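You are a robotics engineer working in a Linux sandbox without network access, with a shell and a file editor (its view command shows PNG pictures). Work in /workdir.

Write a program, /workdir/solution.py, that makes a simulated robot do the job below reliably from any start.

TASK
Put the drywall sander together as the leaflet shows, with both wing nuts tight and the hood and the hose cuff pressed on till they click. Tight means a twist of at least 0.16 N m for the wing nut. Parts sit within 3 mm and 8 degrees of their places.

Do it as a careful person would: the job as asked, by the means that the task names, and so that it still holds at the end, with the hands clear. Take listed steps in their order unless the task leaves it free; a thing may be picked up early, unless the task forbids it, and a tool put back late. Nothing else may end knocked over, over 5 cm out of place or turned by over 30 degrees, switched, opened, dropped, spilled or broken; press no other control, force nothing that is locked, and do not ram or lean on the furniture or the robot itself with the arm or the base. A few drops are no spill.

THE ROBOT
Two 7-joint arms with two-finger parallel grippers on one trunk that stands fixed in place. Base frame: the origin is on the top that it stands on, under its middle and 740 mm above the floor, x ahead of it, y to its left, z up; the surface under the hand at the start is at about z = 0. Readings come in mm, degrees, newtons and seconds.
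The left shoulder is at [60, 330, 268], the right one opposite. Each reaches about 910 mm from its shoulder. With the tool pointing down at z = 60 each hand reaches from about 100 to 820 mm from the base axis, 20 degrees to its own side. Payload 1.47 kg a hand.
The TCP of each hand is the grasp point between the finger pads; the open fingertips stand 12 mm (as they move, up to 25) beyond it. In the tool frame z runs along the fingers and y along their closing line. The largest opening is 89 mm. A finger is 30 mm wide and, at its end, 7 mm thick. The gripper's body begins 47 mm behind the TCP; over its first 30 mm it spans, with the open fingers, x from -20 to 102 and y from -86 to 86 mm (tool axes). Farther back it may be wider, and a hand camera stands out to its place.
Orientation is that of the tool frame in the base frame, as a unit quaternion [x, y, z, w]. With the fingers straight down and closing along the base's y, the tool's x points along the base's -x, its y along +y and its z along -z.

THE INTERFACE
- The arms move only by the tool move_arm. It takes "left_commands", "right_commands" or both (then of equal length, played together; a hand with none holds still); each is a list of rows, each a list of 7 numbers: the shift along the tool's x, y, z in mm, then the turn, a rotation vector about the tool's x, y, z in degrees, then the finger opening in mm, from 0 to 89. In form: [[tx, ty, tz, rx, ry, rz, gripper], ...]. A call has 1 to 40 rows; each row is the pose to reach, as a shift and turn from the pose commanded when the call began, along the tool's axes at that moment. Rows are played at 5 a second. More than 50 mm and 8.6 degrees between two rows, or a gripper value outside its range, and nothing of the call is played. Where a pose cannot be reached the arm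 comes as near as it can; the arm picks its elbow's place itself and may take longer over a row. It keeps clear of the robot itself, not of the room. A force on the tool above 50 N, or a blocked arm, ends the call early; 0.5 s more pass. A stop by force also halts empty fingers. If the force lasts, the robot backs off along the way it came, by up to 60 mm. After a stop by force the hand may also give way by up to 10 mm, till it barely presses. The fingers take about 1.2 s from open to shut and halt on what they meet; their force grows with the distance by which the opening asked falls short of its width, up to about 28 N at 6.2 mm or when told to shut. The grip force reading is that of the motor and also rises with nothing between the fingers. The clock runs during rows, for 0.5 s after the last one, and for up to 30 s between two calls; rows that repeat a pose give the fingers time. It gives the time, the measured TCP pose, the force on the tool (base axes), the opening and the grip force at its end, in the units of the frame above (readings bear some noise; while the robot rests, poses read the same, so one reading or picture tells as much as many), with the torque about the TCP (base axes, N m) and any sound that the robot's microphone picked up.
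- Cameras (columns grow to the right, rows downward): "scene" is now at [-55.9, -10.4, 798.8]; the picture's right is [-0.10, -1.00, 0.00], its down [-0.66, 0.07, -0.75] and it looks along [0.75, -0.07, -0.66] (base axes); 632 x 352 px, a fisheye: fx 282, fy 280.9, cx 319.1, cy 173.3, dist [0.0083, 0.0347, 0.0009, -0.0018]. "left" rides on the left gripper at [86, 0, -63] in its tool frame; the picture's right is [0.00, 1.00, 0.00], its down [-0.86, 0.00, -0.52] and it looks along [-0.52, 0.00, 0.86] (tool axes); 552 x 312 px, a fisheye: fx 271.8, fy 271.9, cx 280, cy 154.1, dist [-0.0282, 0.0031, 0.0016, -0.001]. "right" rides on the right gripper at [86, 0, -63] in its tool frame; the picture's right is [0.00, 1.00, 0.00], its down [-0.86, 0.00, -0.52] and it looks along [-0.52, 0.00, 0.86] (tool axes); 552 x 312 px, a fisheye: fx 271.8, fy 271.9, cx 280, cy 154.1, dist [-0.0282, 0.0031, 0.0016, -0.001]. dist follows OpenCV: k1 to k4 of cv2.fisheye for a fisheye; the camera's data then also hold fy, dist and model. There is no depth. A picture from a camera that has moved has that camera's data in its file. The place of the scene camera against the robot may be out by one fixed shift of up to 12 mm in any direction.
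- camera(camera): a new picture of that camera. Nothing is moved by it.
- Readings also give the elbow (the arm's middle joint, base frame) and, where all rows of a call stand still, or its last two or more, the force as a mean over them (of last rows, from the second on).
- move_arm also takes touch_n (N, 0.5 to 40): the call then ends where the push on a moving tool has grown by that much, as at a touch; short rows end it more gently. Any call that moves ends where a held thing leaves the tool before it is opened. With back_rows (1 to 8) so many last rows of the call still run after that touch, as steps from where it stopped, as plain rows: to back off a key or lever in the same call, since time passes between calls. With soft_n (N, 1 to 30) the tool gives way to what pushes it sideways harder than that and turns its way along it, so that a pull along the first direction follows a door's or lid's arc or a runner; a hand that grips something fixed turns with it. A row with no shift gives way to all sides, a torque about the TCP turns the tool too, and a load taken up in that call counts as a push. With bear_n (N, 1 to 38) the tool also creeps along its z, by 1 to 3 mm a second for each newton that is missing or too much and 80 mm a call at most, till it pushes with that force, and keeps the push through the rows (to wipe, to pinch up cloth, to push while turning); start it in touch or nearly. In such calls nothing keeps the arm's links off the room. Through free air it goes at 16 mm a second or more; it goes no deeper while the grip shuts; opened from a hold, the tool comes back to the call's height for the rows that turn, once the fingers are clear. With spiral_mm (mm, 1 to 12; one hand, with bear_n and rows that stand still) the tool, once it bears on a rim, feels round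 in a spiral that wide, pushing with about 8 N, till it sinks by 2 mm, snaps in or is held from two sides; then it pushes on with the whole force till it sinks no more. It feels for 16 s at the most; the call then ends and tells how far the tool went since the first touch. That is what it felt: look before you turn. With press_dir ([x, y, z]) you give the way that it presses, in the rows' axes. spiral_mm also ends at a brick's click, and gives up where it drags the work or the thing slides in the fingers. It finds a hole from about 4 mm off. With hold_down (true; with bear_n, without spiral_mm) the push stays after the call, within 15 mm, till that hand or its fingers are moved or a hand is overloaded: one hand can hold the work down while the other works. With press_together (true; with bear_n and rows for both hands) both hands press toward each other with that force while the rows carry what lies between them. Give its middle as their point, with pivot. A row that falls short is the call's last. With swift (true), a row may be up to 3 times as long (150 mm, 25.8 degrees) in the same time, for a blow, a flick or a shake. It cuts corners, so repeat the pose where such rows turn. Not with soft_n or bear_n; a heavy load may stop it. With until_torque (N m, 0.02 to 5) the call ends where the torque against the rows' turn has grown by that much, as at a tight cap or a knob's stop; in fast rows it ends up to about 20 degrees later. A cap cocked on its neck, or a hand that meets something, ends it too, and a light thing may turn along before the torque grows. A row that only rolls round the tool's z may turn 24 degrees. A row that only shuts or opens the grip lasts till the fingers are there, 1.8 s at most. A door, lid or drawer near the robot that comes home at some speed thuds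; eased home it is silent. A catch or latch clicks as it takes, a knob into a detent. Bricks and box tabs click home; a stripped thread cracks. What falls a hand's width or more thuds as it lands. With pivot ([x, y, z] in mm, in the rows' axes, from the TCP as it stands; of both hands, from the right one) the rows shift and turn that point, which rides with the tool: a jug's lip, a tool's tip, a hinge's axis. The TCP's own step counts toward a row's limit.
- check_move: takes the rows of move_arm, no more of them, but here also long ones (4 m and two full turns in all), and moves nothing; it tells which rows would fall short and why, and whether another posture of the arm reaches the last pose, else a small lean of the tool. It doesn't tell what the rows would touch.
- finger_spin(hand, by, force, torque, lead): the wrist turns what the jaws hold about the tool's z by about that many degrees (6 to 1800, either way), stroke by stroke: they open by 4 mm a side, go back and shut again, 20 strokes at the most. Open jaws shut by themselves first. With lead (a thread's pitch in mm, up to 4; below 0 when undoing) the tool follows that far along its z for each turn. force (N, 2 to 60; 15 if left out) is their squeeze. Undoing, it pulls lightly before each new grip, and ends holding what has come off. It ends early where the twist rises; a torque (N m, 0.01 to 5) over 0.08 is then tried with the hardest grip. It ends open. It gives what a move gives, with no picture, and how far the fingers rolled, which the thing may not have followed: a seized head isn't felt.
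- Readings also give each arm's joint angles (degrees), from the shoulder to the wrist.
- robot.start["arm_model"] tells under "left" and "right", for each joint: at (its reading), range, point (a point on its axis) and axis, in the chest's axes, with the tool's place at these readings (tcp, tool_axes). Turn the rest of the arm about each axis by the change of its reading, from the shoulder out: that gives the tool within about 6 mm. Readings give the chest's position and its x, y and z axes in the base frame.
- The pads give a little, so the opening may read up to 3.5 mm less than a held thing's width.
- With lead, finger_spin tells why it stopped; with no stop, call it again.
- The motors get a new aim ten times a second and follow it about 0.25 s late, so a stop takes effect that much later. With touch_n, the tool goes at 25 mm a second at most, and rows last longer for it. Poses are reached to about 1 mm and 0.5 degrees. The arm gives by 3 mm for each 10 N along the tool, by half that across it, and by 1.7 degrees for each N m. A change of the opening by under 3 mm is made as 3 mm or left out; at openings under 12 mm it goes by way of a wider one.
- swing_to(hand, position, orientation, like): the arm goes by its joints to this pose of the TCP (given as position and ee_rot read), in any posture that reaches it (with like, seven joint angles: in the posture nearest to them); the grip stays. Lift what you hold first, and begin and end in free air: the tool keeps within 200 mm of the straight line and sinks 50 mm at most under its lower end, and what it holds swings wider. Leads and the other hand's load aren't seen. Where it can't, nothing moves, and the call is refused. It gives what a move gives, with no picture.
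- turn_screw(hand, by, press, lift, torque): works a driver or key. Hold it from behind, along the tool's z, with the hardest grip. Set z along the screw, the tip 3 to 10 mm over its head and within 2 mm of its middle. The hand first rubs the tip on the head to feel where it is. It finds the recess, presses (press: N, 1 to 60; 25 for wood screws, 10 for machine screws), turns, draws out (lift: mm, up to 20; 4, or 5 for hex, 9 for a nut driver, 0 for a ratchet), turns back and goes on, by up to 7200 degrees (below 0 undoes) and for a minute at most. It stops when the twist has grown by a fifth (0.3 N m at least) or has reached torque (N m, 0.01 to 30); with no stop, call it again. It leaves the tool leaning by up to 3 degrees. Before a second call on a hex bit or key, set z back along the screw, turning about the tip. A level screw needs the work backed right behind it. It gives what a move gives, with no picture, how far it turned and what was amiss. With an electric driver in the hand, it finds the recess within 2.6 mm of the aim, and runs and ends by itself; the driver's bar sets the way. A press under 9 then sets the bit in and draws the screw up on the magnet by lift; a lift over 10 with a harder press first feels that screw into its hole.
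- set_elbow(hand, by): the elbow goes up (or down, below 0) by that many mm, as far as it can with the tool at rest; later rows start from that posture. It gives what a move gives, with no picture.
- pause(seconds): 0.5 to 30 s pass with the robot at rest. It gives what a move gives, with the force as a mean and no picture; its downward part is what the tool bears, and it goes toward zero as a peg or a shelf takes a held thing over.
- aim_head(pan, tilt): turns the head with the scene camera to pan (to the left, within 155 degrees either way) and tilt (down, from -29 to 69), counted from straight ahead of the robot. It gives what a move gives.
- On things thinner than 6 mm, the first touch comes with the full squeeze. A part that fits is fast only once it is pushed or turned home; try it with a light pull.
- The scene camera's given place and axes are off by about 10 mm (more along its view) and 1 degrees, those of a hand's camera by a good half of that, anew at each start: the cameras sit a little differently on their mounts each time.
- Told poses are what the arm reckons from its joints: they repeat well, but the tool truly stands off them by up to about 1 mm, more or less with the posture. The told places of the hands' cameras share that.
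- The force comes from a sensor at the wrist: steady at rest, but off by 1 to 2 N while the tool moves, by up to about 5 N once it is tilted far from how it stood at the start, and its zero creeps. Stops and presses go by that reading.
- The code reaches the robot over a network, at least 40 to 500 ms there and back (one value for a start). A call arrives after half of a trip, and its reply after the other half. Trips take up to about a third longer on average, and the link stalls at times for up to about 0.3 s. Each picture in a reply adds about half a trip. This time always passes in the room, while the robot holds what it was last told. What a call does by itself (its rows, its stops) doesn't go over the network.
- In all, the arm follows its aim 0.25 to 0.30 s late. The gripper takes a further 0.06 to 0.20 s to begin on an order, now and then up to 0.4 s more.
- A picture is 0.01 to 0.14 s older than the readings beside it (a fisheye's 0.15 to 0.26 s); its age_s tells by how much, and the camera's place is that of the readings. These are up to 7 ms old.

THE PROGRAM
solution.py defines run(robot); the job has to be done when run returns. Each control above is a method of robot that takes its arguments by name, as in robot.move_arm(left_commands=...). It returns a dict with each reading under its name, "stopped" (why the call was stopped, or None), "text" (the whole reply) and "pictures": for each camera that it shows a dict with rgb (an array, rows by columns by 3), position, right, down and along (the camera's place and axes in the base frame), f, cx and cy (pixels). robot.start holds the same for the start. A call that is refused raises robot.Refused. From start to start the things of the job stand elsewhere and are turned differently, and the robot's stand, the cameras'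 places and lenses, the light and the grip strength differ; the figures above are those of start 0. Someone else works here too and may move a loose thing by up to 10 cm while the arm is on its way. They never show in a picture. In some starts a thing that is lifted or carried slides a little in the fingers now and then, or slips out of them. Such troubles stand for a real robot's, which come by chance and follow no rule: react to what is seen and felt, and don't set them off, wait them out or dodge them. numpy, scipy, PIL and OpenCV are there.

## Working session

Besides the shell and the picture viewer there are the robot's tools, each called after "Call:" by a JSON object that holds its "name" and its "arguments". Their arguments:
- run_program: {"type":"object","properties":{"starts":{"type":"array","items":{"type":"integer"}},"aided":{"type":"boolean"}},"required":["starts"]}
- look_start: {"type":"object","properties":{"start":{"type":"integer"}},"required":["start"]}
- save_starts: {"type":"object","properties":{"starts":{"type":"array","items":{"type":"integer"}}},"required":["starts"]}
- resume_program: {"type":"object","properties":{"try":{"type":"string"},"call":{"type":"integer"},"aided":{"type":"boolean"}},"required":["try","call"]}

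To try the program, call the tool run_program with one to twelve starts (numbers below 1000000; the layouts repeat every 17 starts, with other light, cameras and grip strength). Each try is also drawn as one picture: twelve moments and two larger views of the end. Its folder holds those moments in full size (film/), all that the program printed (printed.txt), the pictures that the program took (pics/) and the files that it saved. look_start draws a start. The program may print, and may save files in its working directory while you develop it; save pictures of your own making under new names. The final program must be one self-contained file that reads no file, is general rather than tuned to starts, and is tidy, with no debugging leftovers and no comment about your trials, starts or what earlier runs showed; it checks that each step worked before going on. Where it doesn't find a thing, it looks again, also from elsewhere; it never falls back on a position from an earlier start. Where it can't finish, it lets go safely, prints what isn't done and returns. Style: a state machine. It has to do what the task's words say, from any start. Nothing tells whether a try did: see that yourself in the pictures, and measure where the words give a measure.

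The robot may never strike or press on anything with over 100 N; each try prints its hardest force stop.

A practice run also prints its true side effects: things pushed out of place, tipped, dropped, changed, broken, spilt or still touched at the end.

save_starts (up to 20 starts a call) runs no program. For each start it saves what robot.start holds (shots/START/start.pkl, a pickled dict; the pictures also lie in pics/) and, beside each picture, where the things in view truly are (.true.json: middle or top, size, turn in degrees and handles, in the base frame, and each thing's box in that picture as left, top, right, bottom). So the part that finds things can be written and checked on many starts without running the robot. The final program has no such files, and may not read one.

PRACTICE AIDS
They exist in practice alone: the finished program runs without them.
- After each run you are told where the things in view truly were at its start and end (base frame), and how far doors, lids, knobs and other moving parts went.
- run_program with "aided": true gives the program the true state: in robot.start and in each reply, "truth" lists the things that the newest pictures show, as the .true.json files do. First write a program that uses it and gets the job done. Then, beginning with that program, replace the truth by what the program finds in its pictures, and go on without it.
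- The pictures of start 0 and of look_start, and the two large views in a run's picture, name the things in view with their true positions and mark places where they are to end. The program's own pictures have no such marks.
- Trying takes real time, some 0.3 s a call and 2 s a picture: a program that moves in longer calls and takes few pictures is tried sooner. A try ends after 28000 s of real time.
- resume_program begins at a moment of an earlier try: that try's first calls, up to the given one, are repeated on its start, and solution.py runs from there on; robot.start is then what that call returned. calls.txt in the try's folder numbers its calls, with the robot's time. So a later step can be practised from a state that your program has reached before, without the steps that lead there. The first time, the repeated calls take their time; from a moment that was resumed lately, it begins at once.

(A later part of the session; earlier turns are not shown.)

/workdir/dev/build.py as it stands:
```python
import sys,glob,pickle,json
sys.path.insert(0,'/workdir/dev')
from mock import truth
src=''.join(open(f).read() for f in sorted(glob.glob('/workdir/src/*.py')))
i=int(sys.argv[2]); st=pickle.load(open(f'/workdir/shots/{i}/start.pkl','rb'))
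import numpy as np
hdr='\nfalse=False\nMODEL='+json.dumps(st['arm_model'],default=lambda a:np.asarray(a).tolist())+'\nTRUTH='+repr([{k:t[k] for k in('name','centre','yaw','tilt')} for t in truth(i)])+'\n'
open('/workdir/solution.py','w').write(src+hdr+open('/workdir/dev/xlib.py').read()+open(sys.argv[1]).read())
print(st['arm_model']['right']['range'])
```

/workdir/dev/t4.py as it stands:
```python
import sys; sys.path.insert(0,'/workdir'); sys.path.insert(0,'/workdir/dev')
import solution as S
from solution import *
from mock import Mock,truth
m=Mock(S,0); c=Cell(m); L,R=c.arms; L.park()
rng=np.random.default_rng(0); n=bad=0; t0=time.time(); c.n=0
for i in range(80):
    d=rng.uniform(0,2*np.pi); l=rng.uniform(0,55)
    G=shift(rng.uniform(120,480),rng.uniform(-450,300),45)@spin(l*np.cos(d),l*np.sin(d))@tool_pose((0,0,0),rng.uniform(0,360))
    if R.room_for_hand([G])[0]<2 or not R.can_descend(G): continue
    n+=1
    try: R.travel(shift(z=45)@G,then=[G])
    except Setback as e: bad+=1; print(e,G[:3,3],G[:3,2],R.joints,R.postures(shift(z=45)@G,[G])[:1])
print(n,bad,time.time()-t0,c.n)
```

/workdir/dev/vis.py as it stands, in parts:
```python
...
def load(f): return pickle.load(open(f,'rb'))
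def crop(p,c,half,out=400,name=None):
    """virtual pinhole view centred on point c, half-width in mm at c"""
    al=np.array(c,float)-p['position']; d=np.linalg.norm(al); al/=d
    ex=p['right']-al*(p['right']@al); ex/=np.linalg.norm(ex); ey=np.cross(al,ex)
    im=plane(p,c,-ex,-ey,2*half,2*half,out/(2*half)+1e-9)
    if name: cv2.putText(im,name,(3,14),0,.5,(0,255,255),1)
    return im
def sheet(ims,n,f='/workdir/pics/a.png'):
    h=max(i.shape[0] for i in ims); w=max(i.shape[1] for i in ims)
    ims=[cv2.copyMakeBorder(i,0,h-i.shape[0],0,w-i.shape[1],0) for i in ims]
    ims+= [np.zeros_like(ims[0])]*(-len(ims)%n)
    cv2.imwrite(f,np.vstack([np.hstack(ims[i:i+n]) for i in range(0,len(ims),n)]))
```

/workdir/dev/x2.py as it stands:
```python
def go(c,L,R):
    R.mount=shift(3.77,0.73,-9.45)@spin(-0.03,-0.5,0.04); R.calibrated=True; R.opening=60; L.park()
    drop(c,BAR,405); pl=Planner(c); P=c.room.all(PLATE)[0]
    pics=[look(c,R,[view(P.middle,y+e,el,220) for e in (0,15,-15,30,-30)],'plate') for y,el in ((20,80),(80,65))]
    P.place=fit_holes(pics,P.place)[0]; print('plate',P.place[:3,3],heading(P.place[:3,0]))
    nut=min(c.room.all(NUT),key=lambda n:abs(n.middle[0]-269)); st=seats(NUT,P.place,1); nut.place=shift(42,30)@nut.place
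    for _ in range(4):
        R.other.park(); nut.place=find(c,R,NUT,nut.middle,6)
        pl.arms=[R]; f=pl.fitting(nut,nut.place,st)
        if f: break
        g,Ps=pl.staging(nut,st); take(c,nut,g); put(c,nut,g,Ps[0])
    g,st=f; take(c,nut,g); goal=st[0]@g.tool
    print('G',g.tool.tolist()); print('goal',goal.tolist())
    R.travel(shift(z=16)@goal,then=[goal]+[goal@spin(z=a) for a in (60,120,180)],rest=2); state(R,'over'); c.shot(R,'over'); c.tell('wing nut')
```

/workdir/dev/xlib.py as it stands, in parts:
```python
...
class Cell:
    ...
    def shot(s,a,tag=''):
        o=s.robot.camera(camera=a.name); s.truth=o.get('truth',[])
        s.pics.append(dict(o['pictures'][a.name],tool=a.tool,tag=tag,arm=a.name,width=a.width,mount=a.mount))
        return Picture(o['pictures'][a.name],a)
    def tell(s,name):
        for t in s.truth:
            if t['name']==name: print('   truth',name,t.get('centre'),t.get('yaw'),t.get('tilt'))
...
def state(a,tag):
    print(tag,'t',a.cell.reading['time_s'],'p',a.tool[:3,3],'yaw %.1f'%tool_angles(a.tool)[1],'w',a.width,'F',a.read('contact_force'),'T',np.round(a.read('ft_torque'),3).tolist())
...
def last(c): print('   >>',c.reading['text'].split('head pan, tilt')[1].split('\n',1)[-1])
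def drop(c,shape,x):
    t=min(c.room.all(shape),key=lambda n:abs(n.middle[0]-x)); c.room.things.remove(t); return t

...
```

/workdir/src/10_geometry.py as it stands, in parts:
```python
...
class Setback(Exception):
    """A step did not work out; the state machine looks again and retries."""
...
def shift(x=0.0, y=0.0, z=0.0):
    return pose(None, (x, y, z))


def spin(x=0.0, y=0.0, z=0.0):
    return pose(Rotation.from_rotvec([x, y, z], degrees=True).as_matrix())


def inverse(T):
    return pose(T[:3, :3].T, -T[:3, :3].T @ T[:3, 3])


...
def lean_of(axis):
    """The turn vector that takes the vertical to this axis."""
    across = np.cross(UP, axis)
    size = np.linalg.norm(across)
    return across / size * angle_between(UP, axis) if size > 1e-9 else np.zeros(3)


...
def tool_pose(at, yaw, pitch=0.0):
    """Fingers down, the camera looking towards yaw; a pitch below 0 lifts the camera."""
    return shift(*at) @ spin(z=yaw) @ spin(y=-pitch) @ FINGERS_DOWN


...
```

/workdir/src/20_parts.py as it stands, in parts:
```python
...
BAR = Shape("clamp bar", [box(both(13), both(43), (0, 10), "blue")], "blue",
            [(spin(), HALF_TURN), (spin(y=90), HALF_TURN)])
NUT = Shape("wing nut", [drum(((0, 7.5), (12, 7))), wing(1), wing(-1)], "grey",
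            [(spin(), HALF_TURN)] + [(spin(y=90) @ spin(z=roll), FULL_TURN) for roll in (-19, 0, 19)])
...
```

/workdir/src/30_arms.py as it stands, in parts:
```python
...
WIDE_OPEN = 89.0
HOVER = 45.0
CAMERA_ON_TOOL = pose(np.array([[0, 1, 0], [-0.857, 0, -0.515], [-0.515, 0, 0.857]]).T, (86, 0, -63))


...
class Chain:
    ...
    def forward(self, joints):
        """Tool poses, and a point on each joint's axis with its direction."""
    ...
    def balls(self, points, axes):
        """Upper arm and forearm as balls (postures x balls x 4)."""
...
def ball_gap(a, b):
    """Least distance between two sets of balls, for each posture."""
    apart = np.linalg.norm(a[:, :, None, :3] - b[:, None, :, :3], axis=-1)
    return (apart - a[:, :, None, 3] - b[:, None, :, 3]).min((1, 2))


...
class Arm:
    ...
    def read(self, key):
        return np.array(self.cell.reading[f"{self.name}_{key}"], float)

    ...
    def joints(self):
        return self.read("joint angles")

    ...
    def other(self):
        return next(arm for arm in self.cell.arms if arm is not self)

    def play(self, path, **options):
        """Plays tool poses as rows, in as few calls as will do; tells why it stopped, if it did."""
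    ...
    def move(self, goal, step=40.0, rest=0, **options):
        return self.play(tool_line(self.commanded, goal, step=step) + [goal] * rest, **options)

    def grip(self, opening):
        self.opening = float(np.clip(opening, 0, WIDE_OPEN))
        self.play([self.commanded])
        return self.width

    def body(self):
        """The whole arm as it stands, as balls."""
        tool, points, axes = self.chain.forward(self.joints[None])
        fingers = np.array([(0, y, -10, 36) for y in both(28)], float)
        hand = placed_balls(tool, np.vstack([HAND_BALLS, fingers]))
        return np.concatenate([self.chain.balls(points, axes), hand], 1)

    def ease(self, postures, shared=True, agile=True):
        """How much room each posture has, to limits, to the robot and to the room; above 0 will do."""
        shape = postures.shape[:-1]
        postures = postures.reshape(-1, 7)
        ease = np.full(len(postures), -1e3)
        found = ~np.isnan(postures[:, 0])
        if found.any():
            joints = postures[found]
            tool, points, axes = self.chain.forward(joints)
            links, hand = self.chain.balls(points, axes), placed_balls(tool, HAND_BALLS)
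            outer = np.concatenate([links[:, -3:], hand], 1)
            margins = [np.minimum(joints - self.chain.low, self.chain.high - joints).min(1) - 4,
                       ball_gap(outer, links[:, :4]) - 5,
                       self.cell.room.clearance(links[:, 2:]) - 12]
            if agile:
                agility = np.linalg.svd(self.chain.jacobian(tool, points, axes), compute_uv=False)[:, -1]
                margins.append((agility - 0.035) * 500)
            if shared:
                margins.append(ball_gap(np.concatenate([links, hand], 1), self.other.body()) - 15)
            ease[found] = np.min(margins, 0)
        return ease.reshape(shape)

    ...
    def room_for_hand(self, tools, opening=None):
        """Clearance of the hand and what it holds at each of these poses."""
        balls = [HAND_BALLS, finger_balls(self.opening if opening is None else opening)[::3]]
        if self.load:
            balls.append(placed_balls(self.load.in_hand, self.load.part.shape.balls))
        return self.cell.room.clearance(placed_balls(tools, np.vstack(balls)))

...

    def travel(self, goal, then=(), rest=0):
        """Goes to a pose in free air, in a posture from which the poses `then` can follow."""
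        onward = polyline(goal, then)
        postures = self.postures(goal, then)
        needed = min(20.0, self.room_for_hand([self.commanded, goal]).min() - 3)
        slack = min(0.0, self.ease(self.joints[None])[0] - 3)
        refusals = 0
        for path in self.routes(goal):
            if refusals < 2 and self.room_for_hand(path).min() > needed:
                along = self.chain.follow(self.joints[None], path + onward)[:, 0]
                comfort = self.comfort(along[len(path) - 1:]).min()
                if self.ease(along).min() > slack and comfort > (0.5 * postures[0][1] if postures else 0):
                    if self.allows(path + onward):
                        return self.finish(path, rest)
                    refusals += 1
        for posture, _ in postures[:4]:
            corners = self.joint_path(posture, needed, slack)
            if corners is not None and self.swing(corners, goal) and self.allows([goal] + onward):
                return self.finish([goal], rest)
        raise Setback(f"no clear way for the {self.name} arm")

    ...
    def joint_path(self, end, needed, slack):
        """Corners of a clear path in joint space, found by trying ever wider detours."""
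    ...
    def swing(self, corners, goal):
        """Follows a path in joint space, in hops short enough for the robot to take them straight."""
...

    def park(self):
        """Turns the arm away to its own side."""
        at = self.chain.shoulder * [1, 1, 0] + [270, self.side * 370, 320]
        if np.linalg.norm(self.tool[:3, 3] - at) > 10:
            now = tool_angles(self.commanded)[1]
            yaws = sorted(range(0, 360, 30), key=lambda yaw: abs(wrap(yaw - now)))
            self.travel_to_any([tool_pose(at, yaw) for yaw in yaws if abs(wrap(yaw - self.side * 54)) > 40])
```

```bash
cd /workdir; python3 - <<'EOF'
s=open('src/30_arms.py').read()
s=s.replace('''    def body(self):
        """The whole arm as it stands, as balls."""
        tool, points, axes = self.chain.forward(self.joints[None])''','''    def body(self, joints):
        """The whole arm as balls."""
        tool, points, axes = self.chain.forward(joints[None])''')
s=s.replace("""            if shared:
                margins.append(ball_gap(np.concatenate([links, hand], 1), self.other.body()) - 15)
""","""            neighbour = self.other.body(self.other.joints if shared else PARKED)
            margins.append(ball_gap(np.concatenate([links, hand], 1), neighbour) - 15)
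""")
s=s.replace('''"""How much room each posture has, to limits, to the robot and to the room; above 0 will do."""''','''"""How much room each posture has, to limits, to the robot and to the room; above 0 will do.

        shared: the other arm counts where it stands, not where it parks.
        """''')
s=s.replace("HOVER = 45.0\n","HOVER = 45.0\nPARKED = np.array([-65.0, -10, 0, 115, 0, 75, 0])\n")
a=s.index("    def park(self)")
s=s[:a]+'''    def park(self):
        """Turns the arm away to its own side."""
        posture = np.r_[PARKED[:6], np.clip(self.joints[6], -160, 160)]
        if np.abs(self.joints - posture).max() > 12:
            corners = self.joint_path(posture, *self.allowance([self.commanded]))
            if corners is None or not self.swing(corners, self.chain.forward(posture[None])[0][0]):
                raise Setback(f"the {self.name} arm finds no way aside")


'''
s=s.replace("""        needed = min(20.0, self.room_for_hand([self.commanded, goal]).min() - 3)
        slack = min(0.0, self.ease(self.joints[None])[0] - 3)
""","""        needed, slack = self.allowance([self.commanded, goal])
""")
s=s.replace('''    def travel(self, goal''','''    def allowance(self, ends):
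        """The room for the hand and the ease to ask of a way, which cannot be more than its ends have."""
        return min(20.0, self.room_for_hand(ends).min() - 3), min(0.0, self.ease(self.joints[None])[0] - 3)

    def travel(self, goal''')
open('src/30_arms.py','w').write(s)
EOF
python3 dev/build.py dev/x2.py 0; export OMP_NUM_THREADS=1; python3 dev/t4.py; cat runs/021_start0/calls.txt | tail -8
```

```text
[[-175.0, 175.0], [-116.0, 118.0], [-175.0, 175.0], [-3.0, 181.0], [-175.0, 175.0], [-95.0, 178.0], [-175.0, 175.0]]
45 0 4.642475128173828 79
90 139.1 s camera
91 139.5 s check_move
92 141.8 s move_arm
93 141.9 s camera
94 142.2 s check_move
95 144.9 s move_arm
96 145.1 s camera
97 147.4 s move_arm
```

Call:
{"name": "resume_program", "arguments": {"try": "019_start0", "call": 76, "aided": true}}

```text
start 0: the program ran to its end; ended at 197 s after 63 calls; force stops 0; side effects: sdr nut1 is still touched; picture: runs/022_start0/film.png
truly, at the start (base frame, mm): sander plate middle [397.0, 150.0, 17.0], turned -70.0 degrees; clamp bar middle [405.0, -115.0, 11.0], turned -90.0 degrees; dust grid middle [301.0, 474.0, 17.0], turned -92.0 degrees; clamp bar middle [414.0, -167.0, 11.0], turned 72.0 degrees; suction ring middle [424.0, -230.0, 15.0], turned 178.0 degrees; wing nut middle [214.0, -248.0, 8.0], turned 53.0 degrees; sander hood middle [406.0, 471.0, 46.0], turned -92.0 degrees; wing nut middle [269.0, -168.0, 13.0], turned 95.0 degrees; hose cuff middle [281.0, -261.0, 26.0], turned 77.0 degrees; sander hood board middle [361.0, 472.0, 6.0], turned -92.0 degrees; sander parts board middle [360.0, -185.0, 6.0], turned -90.0 degrees; sander leaflet middle [608.0, 202.0, 133.0], turned -88.0 degrees
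truly, at the end (base frame, mm): sander plate middle [396.0, 148.0, 17.0], turned -70.0 degrees; clamp bar middle [437.0, 35.0, 19.0], turned 110.0 degrees; dust grid middle [301.0, 474.0, 17.0], turned -92.0 degrees; clamp bar middle [414.0, -167.0, 11.0], turned 72.0 degrees; suction ring middle [424.0, -230.0, 15.0], turned 178.0 degrees; wing nut middle [214.0, -248.0, 8.0], turned 53.0 degrees; sander hood middle [406.0, 471.0, 46.0], turned -92.0 degrees; wing nut middle [437.0, 35.0, 50.0], turned -172.0 degrees; hose cuff middle [281.0, -261.0, 26.0], turned 77.0 degrees; sander leaflet middle [608.0, 202.0, 133.0], turned -88.0 degrees; sander parts board middle [360.0, -185.0, 6.0], turned -90.0 degrees; orange crew t-shirt middle [192.0, 843.0, 44.0], its own corners (two of the hem, then the upper outer ends) [[98.0, 835.0, 3.0], [202.0, 862.0, 2.0], [111.0, 714.0, 12.0], [123.0, 902.0, 1.0]], the middle of its top edge [302.0, 811.0, 4.0], 12% lying open; sander hood board middle [361.0, 472.0, 6.0], turned -92.0 degrees
0
right takes wing nut lean 38.0 opening 53.28307007256723
    move_arm 151.5 stopped in row 7 (right hand): the force on the tool changed by as much as was asked; the commanded pose now lies on the row's line, as far along as the tool got {}
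planned [ 302.27 -140.12   34.57] True
at t 151.5 p [ 302.7 -139.7   32.9] yaw -160.2 w 52.8 F [-0.3 -0.7  0.7] T [0.11, -0.1, 0.04]
shut t 153.0 p [ 302.7 -139.4   34.6] yaw -160.2 w 37.2 F [-0.4  0.3  3.3] T [0.15, -0.11, 0.07]
lifted t 154.7 p [ 301.6 -140.5   79.7] yaw -159.7 w 37.2 F [ 0.  -0.8 -0.1] T [0.1, -0.1, 0.04]
   truth wing nut [214.0, -248.0, 8.0] 53.0 90
   truth wing nut [310.0, -138.0, 58.0] -71.0 90
put lean 30.0 part tilt 23.0
note it found no way there; nothing moved
note it found no way there; nothing moved
note it found no way there; nothing moved
   truth wing nut [214.0, -248.0, 8.0] 53.0 90
   truth wing nut [310.0, -135.0, 64.0] 39.0 22
    move_arm 166.5 stopped in row 6 (right hand): the force on the tool changed by as much as was asked; the commanded pose now lies on the row's line, as far along as the tool got {}
set down t 166.5 p [ 319.  -121.2   34.7] yaw -123.5 w 37.2 F [-0.1  0.   0.8] T [0.04, 0.02, 0.03]
goal [ 319.05 -121.31   34.36]
   truth wing nut [214.0, -248.0, 8.0] 53.0 90
   truth wing nut [313.0, -132.0, 17.0] 37.0 0
found wing nut [ 311.81 -131.2    16.83] axis [-0.06  0.06  1.  ] up [ 0.01 -0.08  1.  ] match 0.7702702702702703
   truth wing nut [214.0, -248.0, 8.0] 53.0 90
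   truth wing nut [313.0, -132.0, 17.0] 37.0 0
right takes wing nut lean 5.0 opening 54.0
planned [ 310.63 -130.07   36.6 ] False
at t 188.2 p [ 310.7 -130.4   36.4] yaw -141.2 w 53.5 F [-0.1 -0.3  0.5] T [0.06, 0.0, 0.01]
shut t 189.7 p [ 310.9 -130.2   36.7] yaw -141.2 w 37.7 F [-0.2 -0.3  1. ] T [0.05, 0.0, 0.01]
lifted t 191.4 p [ 310.2 -129.5   81.5] yaw -141.2 w 37.7 F [ 0.4 -0.5  0.1] T [0.09, 0.06, 0.0]
   truth wing nut [214.0, -248.0, 8.0] 53.0 90
   truth wing nut [311.0, -130.0, 61.0] 37.0 1
G [[1.0, 0.0, 0.0, 0.0], [0.0, -1.0, 0.0, 0.0], [0.0, 0.0, -1.0, 30.083269131959838], [0.0, 0.0, 0.0, 1.0]]
goal [[-0.9851428331069929, -0.17173700351970594, 0.0, 436.10841246238], [-0.17173700351970597, 0.9851428331069929, 0.0, 36.02844642707137], [0.0, 0.0, -0.9999999999999999, 54.08326913195984], [0.0, 0.0, 0.0, 1.0]]
over t 196.7 p [436.7  35.5  70.2] yaw 9.8 w 37.7 F [ 0.  -0.4  0.2] T [0.08, 0.0, 0.0]
   truth wing nut [214.0, -248.0, 8.0] 53.0 90
   truth wing nut [437.0, 35.0, 50.0] -172.0 5
```

```bash
cd /workdir; tail -3 runs/022_start0/calls.txt; cat > dev/x5.py <<'EOF'
def go(c,L,R):
    R.mount=shift(3.77,0.73,-9.45)@spin(-0.03,-0.5,0.04); R.calibrated=True; R.opening=0
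    drop(c,BAR,405); drop(c,NUT,269)
    Tp=shift(310.9,-130.2,36.7)@spin(*lean_of(np.array([-0.06,0.06,1])))@tool_pose((0,0,0),-141.2)
    G=inverse(shift(311.8,-131.2,6)@spin(z=38.8))@Tp
    N=shift(436.1,36.0,34)@spin(z=9.8+180)
    R.move(shift(z=6)@N@G,rest=2); state(R,'over'); c.shot(R,'over'); c.tell('wing nut')
    R.move(shift(z=-8)@N@G,step=2,touch_n=3); state(R,'touch'); print('foot',(R.tool@inverse(G))[:3,3]); c.shot(R,'touch'); c.tell('wing nut')
    R.play([R.commanded]*2,bear_n=8,spiral_mm=3); state(R,'spiral'); print('foot',(R.tool@inverse(G))[:3,3]); last(c); c.shot(R,'spiral'); c.tell('wing nut')
    for k in range(3):
        N=R.tool@inverse(G)
        R.play([N@spin(z=-a)@G for a in np.arange(1,9)*7.5],bear_n=8,until_torque=0.2); state(R,'turn'); print('foot',(R.tool@inverse(G))[:3,3]); last(c); c.shot(R,'turn'); c.tell('wing nut')
    R.grip(50); R.move(shift(z=40)@R.commanded,rest=1); c.shot(R,'left'); c.tell('wing nut')
EOF
python3 dev/build.py dev/x5.py 0
```

```text
134 191.8 s check_move
135 196.7 s move_arm
136 196.8 s camera
[[-175.0, 175.0], [-116.0, 118.0], [-175.0, 175.0], [-3.0, 181.0], [-175.0, 175.0], [-95.0, 178.0], [-175.0, 175.0]]
```

Call:
{"name": "resume_program", "arguments": {"try": "022_start0", "call": 136, "aided": true}}

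```text
start 0: the program ran to its end; ended at 230 s after 15 calls; force stops 0; side effects: none; picture: runs/023_start0/film.png
truly, at the start (base frame, mm): sander plate middle [397.0, 150.0, 17.0], turned -70.0 degrees; clamp bar middle [405.0, -115.0, 11.0], turned -90.0 degrees; dust grid middle [301.0, 474.0, 17.0], turned -92.0 degrees; clamp bar middle [414.0, -167.0, 11.0], turned 72.0 degrees; suction ring middle [424.0, -230.0, 15.0], turned 178.0 degrees; wing nut middle [214.0, -248.0, 8.0], turned 53.0 degrees; sander hood middle [406.0, 471.0, 46.0], turned -92.0 degrees; wing nut middle [269.0, -168.0, 13.0], turned 95.0 degrees; hose cuff middle [281.0, -261.0, 26.0], turned 77.0 degrees; sander hood board middle [361.0, 472.0, 6.0], turned -92.0 degrees; sander parts board middle [360.0, -185.0, 6.0], turned -90.0 degrees; sander leaflet middle [608.0, 202.0, 133.0], turned -88.0 degrees
truly, at the end (base frame, mm): sander plate middle [397.0, 153.0, 17.0], turned -71.0 degrees; clamp bar middle [437.0, 40.0, 19.0], turned 109.0 degrees; dust grid middle [301.0, 474.0, 17.0], turned -92.0 degrees; clamp bar middle [414.0, -167.0, 11.0], turned 72.0 degrees; suction ring middle [424.0, -230.0, 15.0], turned 178.0 degrees; wing nut middle [214.0, -248.0, 8.0], turned 53.0 degrees; sander hood middle [406.0, 471.0, 46.0], turned -92.0 degrees; wing nut middle [463.0, -35.0, 7.0], turned -66.0 degrees; hose cuff middle [281.0, -261.0, 26.0], turned 77.0 degrees; sander leaflet middle [608.0, 202.0, 133.0], turned -88.0 degrees; sander parts board middle [360.0, -185.0, 6.0], turned -90.0 degrees; orange crew t-shirt middle [192.0, 843.0, 44.0], its own corners (two of the hem, then the upper outer ends) [[98.0, 835.0, 3.0], [202.0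, 862.0, 2.0], [111.0, 714.0, 12.0], [123.0, 902.0, 1.0]], the middle of its top edge [302.0, 811.0, 4.0], 12% lying open; sander hood board middle [361.0, 472.0, 6.0], turned -92.0 degrees
over t 197.4 p [436.1  34.3  70.1] yaw 9.6 w 14.4 F [ 0.1 -0.4  0.1] T [0.08, 0.03, 0.01]
   truth wing nut [214.0, -248.0, 8.0] 53.0 90
   truth wing nut [457.0, 39.0, 46.0] -102.0 84
touch t 199.7 p [435.8  35.   56.4] yaw 9.6 w 14.4 F [ 0.1 -0.3  0.1] T [0.06, 0.03, 0.0]
foot [435.45  36.21  25.7 ]
   truth wing nut [214.0, -248.0, 8.0] 53.0 90
   truth wing nut [457.0, 40.0, 33.0] -101.0 84
spiral t 217.2 p [435.4  38.   55.1] yaw 7.3 w 13.9 F [-2.2 -6.2  8.6] T [-0.11, -0.11, -0.09]
foot [435.07  38.97  24.39]
   >> : [-5.7, 41.2]
   truth wing nut [214.0, -248.0, 8.0] 53.0 90
   truth wing nut [457.0, 42.0, 31.0] -86.0 90
turn t 219.8 p [436.8  42.3  55.1] yaw -51.4 w 13.9 F [3.8 1.3 6.6] T [0.05, -0.18, 0.04]
foot [437.96  43.26  24.41]
   >> : [-5.7, 41.2]
   truth wing nut [214.0, -248.0, 8.0] 53.0 90
   truth wing nut [452.0, 26.0, 31.0] -145.0 90
    move_arm 223.3 stopped in row 8 (right hand): the torque grew by the amount asked; the commanded pose is now the measured one {}
turn t 223.3 p [435.8  41.   55.1] yaw -106.0 w 5.5 F [-0.6 -0.5  1.1] T [0.04, -0.01, 0.04]
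foot [437.17  40.42  24.41]
   >> stopped in row 8 (right hand): the torque grew by the amount asked; the commanded pose is now the measured one
   truth wing nut [214.0, -248.0, 8.0] 53.0 90
   truth wing nut [461.0, -33.0, 8.0] -76.0 111
turn t 226.4 p [439.8  42.1  55. ] yaw -166.1 w 5.5 F [-0.7 -3.4  9.3] T [-0.05, 0.05, 0.07]
foot [440.29  40.72  24.31]
   >> : [-5.7, 41.2]
   truth wing nut [214.0, -248.0, 8.0] 53.0 90
   truth wing nut [463.0, -35.0, 7.0] -66.0 122
   truth wing nut [214.0, -248.0, 8.0] 53.0 90
   truth wing nut [463.0, -35.0, 7.0] -66.0 122
```

```bash
cd /workdir; cat > dev/hand.py <<'EOF'
import sys,pickle,glob; sys.path.insert(0,'/workdir/dev')
import numpy as np
from vis import crop,sheet
ims=[]
for spec in sys.argv[2:]:
    run,idx=spec.split(':',1); d=pickle.load(open(glob.glob(f'/workdir/runs/{run}*/data.pkl')[0],'rb'))['pics']
    for i in eval(idx):
        p=d[i]
        for k in('position','right','down','along'): p[k]=np.array(p[k])
        ims.append(crop(p,p['tool'][:3,3]+p['tool'][:3,2]*24,float(sys.argv[1]),300,f"{run} {i} {p['tag']}"))
sheet(ims,5)
EOF
python3 dev/hand.py 40 '022:[-7,-6,-5,-2,-1]' '023:[0,1]'
```

```text
(no output)
```

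View /workdir/pics/a.png

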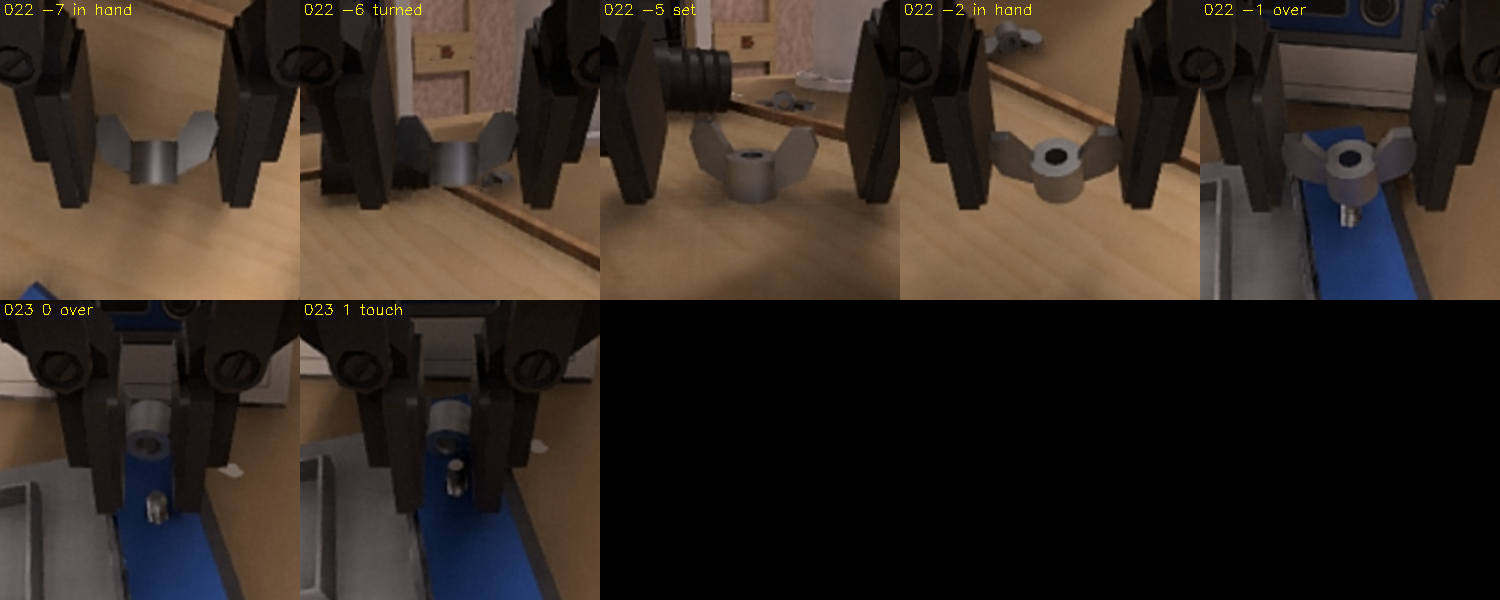

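```bash
cd /workdir; sed -n '126,140p' runs/022_start0/calls.txt | tr '\n' ';'; echo; sed -n '126,142p' runs/023_start0/calls.txt | tr '\n' ';'; ls runs/023_start0/film; python3 - <<'EOF'
s=open('dev/x5.py').read()
s=s.replace("    drop(c,BAR,405); drop(c,NUT,269)\n","    drop(c,BAR,405); drop(c,NUT,269); state(R,'begin'); c.shot(R,'begin'); c.tell('wing nut')\n    if R.width<30: return\n")
open('dev/x5.py','w').write(s)
EOF
python3 dev/build.py dev/x5.py 0
```

```text
126 182.2 s move_arm;127 182.4 s check_move;128 185.2 s move_arm;129 186.7 s move_arm;130 188.2 s move_arm;131 189.7 s move_arm;132 191.4 s move_arm;133 191.5 s camera;134 191.8 s check_move;135 196.7 s move_arm;136 196.8 s camera;
126 181.2 s move_arm;127 181.4 s check_move;128 184.2 s move_arm;129 185.7 s move_arm;130 187.2 s move_arm;131 188.9 s move_arm;132 190.6 s move_arm;133 190.7 s camera;134 191.0 s check_move;135 195.9 s move_arm;136 196.1 s camera;137 197.4 s move_arm;138 197.6 s camera;139 199.7 s move_arm;140 199.9 s camera;141 217.2 s move_arm;142 217.4 s camera;00_110s.png
01_116s.png
02_122s.png
03_140s.png
04_148s.png
05_156s.png
06_165s.png
07_174s.png
08_184s.png
09_217s.png
10_229s.png
11_230s.png
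[[-175.0, 175.0], [-116.0, 118.0], [-175.0, 175.0], [-3.0, 181.0], [-175.0, 175.0], [-95.0, 178.0], [-175.0, 175.0]]
```

Call:
{"name": "resume_program", "arguments": {"try": "022_start0", "call": 136, "aided": true}}

```text
start 0: the program ran to its end; ended at 196 s after 1 calls; force stops 0; side effects: sdr nut1 is still touched; picture: runs/024_start0/film.png
truly, at the start (base frame, mm): sander plate middle [397.0, 150.0, 17.0], turned -70.0 degrees; clamp bar middle [405.0, -115.0, 11.0], turned -90.0 degrees; dust grid middle [301.0, 474.0, 17.0], turned -92.0 degrees; clamp bar middle [414.0, -167.0, 11.0], turned 72.0 degrees; suction ring middle [424.0, -230.0, 15.0], turned 178.0 degrees; wing nut middle [214.0, -248.0, 8.0], turned 53.0 degrees; sander hood middle [406.0, 471.0, 46.0], turned -92.0 degrees; wing nut middle [269.0, -168.0, 13.0], turned 95.0 degrees; hose cuff middle [281.0, -261.0, 26.0], turned 77.0 degrees; sander hood board middle [361.0, 472.0, 6.0], turned -92.0 degrees; sander parts board middle [360.0, -185.0, 6.0], turned -90.0 degrees; sander leaflet middle [608.0, 202.0, 133.0], turned -88.0 degrees
truly, at the end (base frame, mm): sander plate middle [396.0, 148.0, 17.0], turned -70.0 degrees; clamp bar middle [437.0, 35.0, 19.0], turned 110.0 degrees; dust grid middle [301.0, 474.0, 17.0], turned -92.0 degrees; clamp bar middle [414.0, -167.0, 11.0], turned 72.0 degrees; suction ring middle [424.0, -230.0, 15.0], turned 178.0 degrees; wing nut middle [214.0, -248.0, 8.0], turned 53.0 degrees; sander hood middle [406.0, 471.0, 46.0], turned -92.0 degrees; wing nut middle [459.0, 38.0, 48.0], turned -109.0 degrees; hose cuff middle [281.0, -261.0, 26.0], turned 77.0 degrees; sander leaflet middle [608.0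, 202.0, 133.0], turned -88.0 degrees; sander parts board middle [360.0, -185.0, 6.0], turned -90.0 degrees; orange crew t-shirt middle [192.0, 843.0, 44.0], its own corners (two of the hem, then the upper outer ends) [[98.0, 835.0, 3.0], [202.0, 862.0, 2.0], [111.0, 714.0, 12.0], [123.0, 902.0, 1.0]], the middle of its top edge [302.0, 811.0, 4.0], 12% lying open; sander hood board middle [361.0, 472.0, 6.0], turned -92.0 degrees
begin t 196.1 p [437.1  35.4  71.2] yaw 9.8 w 14.4 F [ 0.  -0.3  0.1] T [0.06, 0.02, 0.0]
   truth wing nut [214.0, -248.0, 8.0] 53.0 90
   truth wing nut [459.0, 38.0, 48.0] -109.0 82
```

```bash
cd /workdir; ls; wc -l src/*.py dev/*.py; ls runs | tail -30
```

```text
dev
pics
runs
shots
solution.py
src
start0
  157 src/10_geometry.py
  116 src/20_parts.py
  275 src/25_vision.py
  407 src/30_arms.py
  224 src/40_grasps.py
    9 dev/build.py
   43 dev/cal0.py
   47 dev/collect.py
   43 dev/ds.py
   25 dev/e1.py
   11 dev/hand.py
   32 dev/kin0.py
   43 dev/lib0.py
   39 dev/mock.py
   12 dev/show.py
   19 dev/t1.py
   20 dev/t2.py
   18 dev/t3.py
   14 dev/t4.py
   31 dev/vis.py
   39 dev/x1.py
   14 dev/x2.py
   17 dev/x3.py
   11 dev/x4.py
   14 dev/x5.py
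   88 dev/xlib.py
 1768 total
002_start3
003_start0
004_start0
005_start0
006_start16
007_start16
008_start0
008_start16
009_start12
009_start14
009_start2
009_start3
009_start7
009_start8
010_start0
011_start0
012_start0
013_start0
014_start0
015_start0
016_start0
017_start0
018_start0
019_start0
020_start0
021_start0
022_start0
023_start0
024_start0
```

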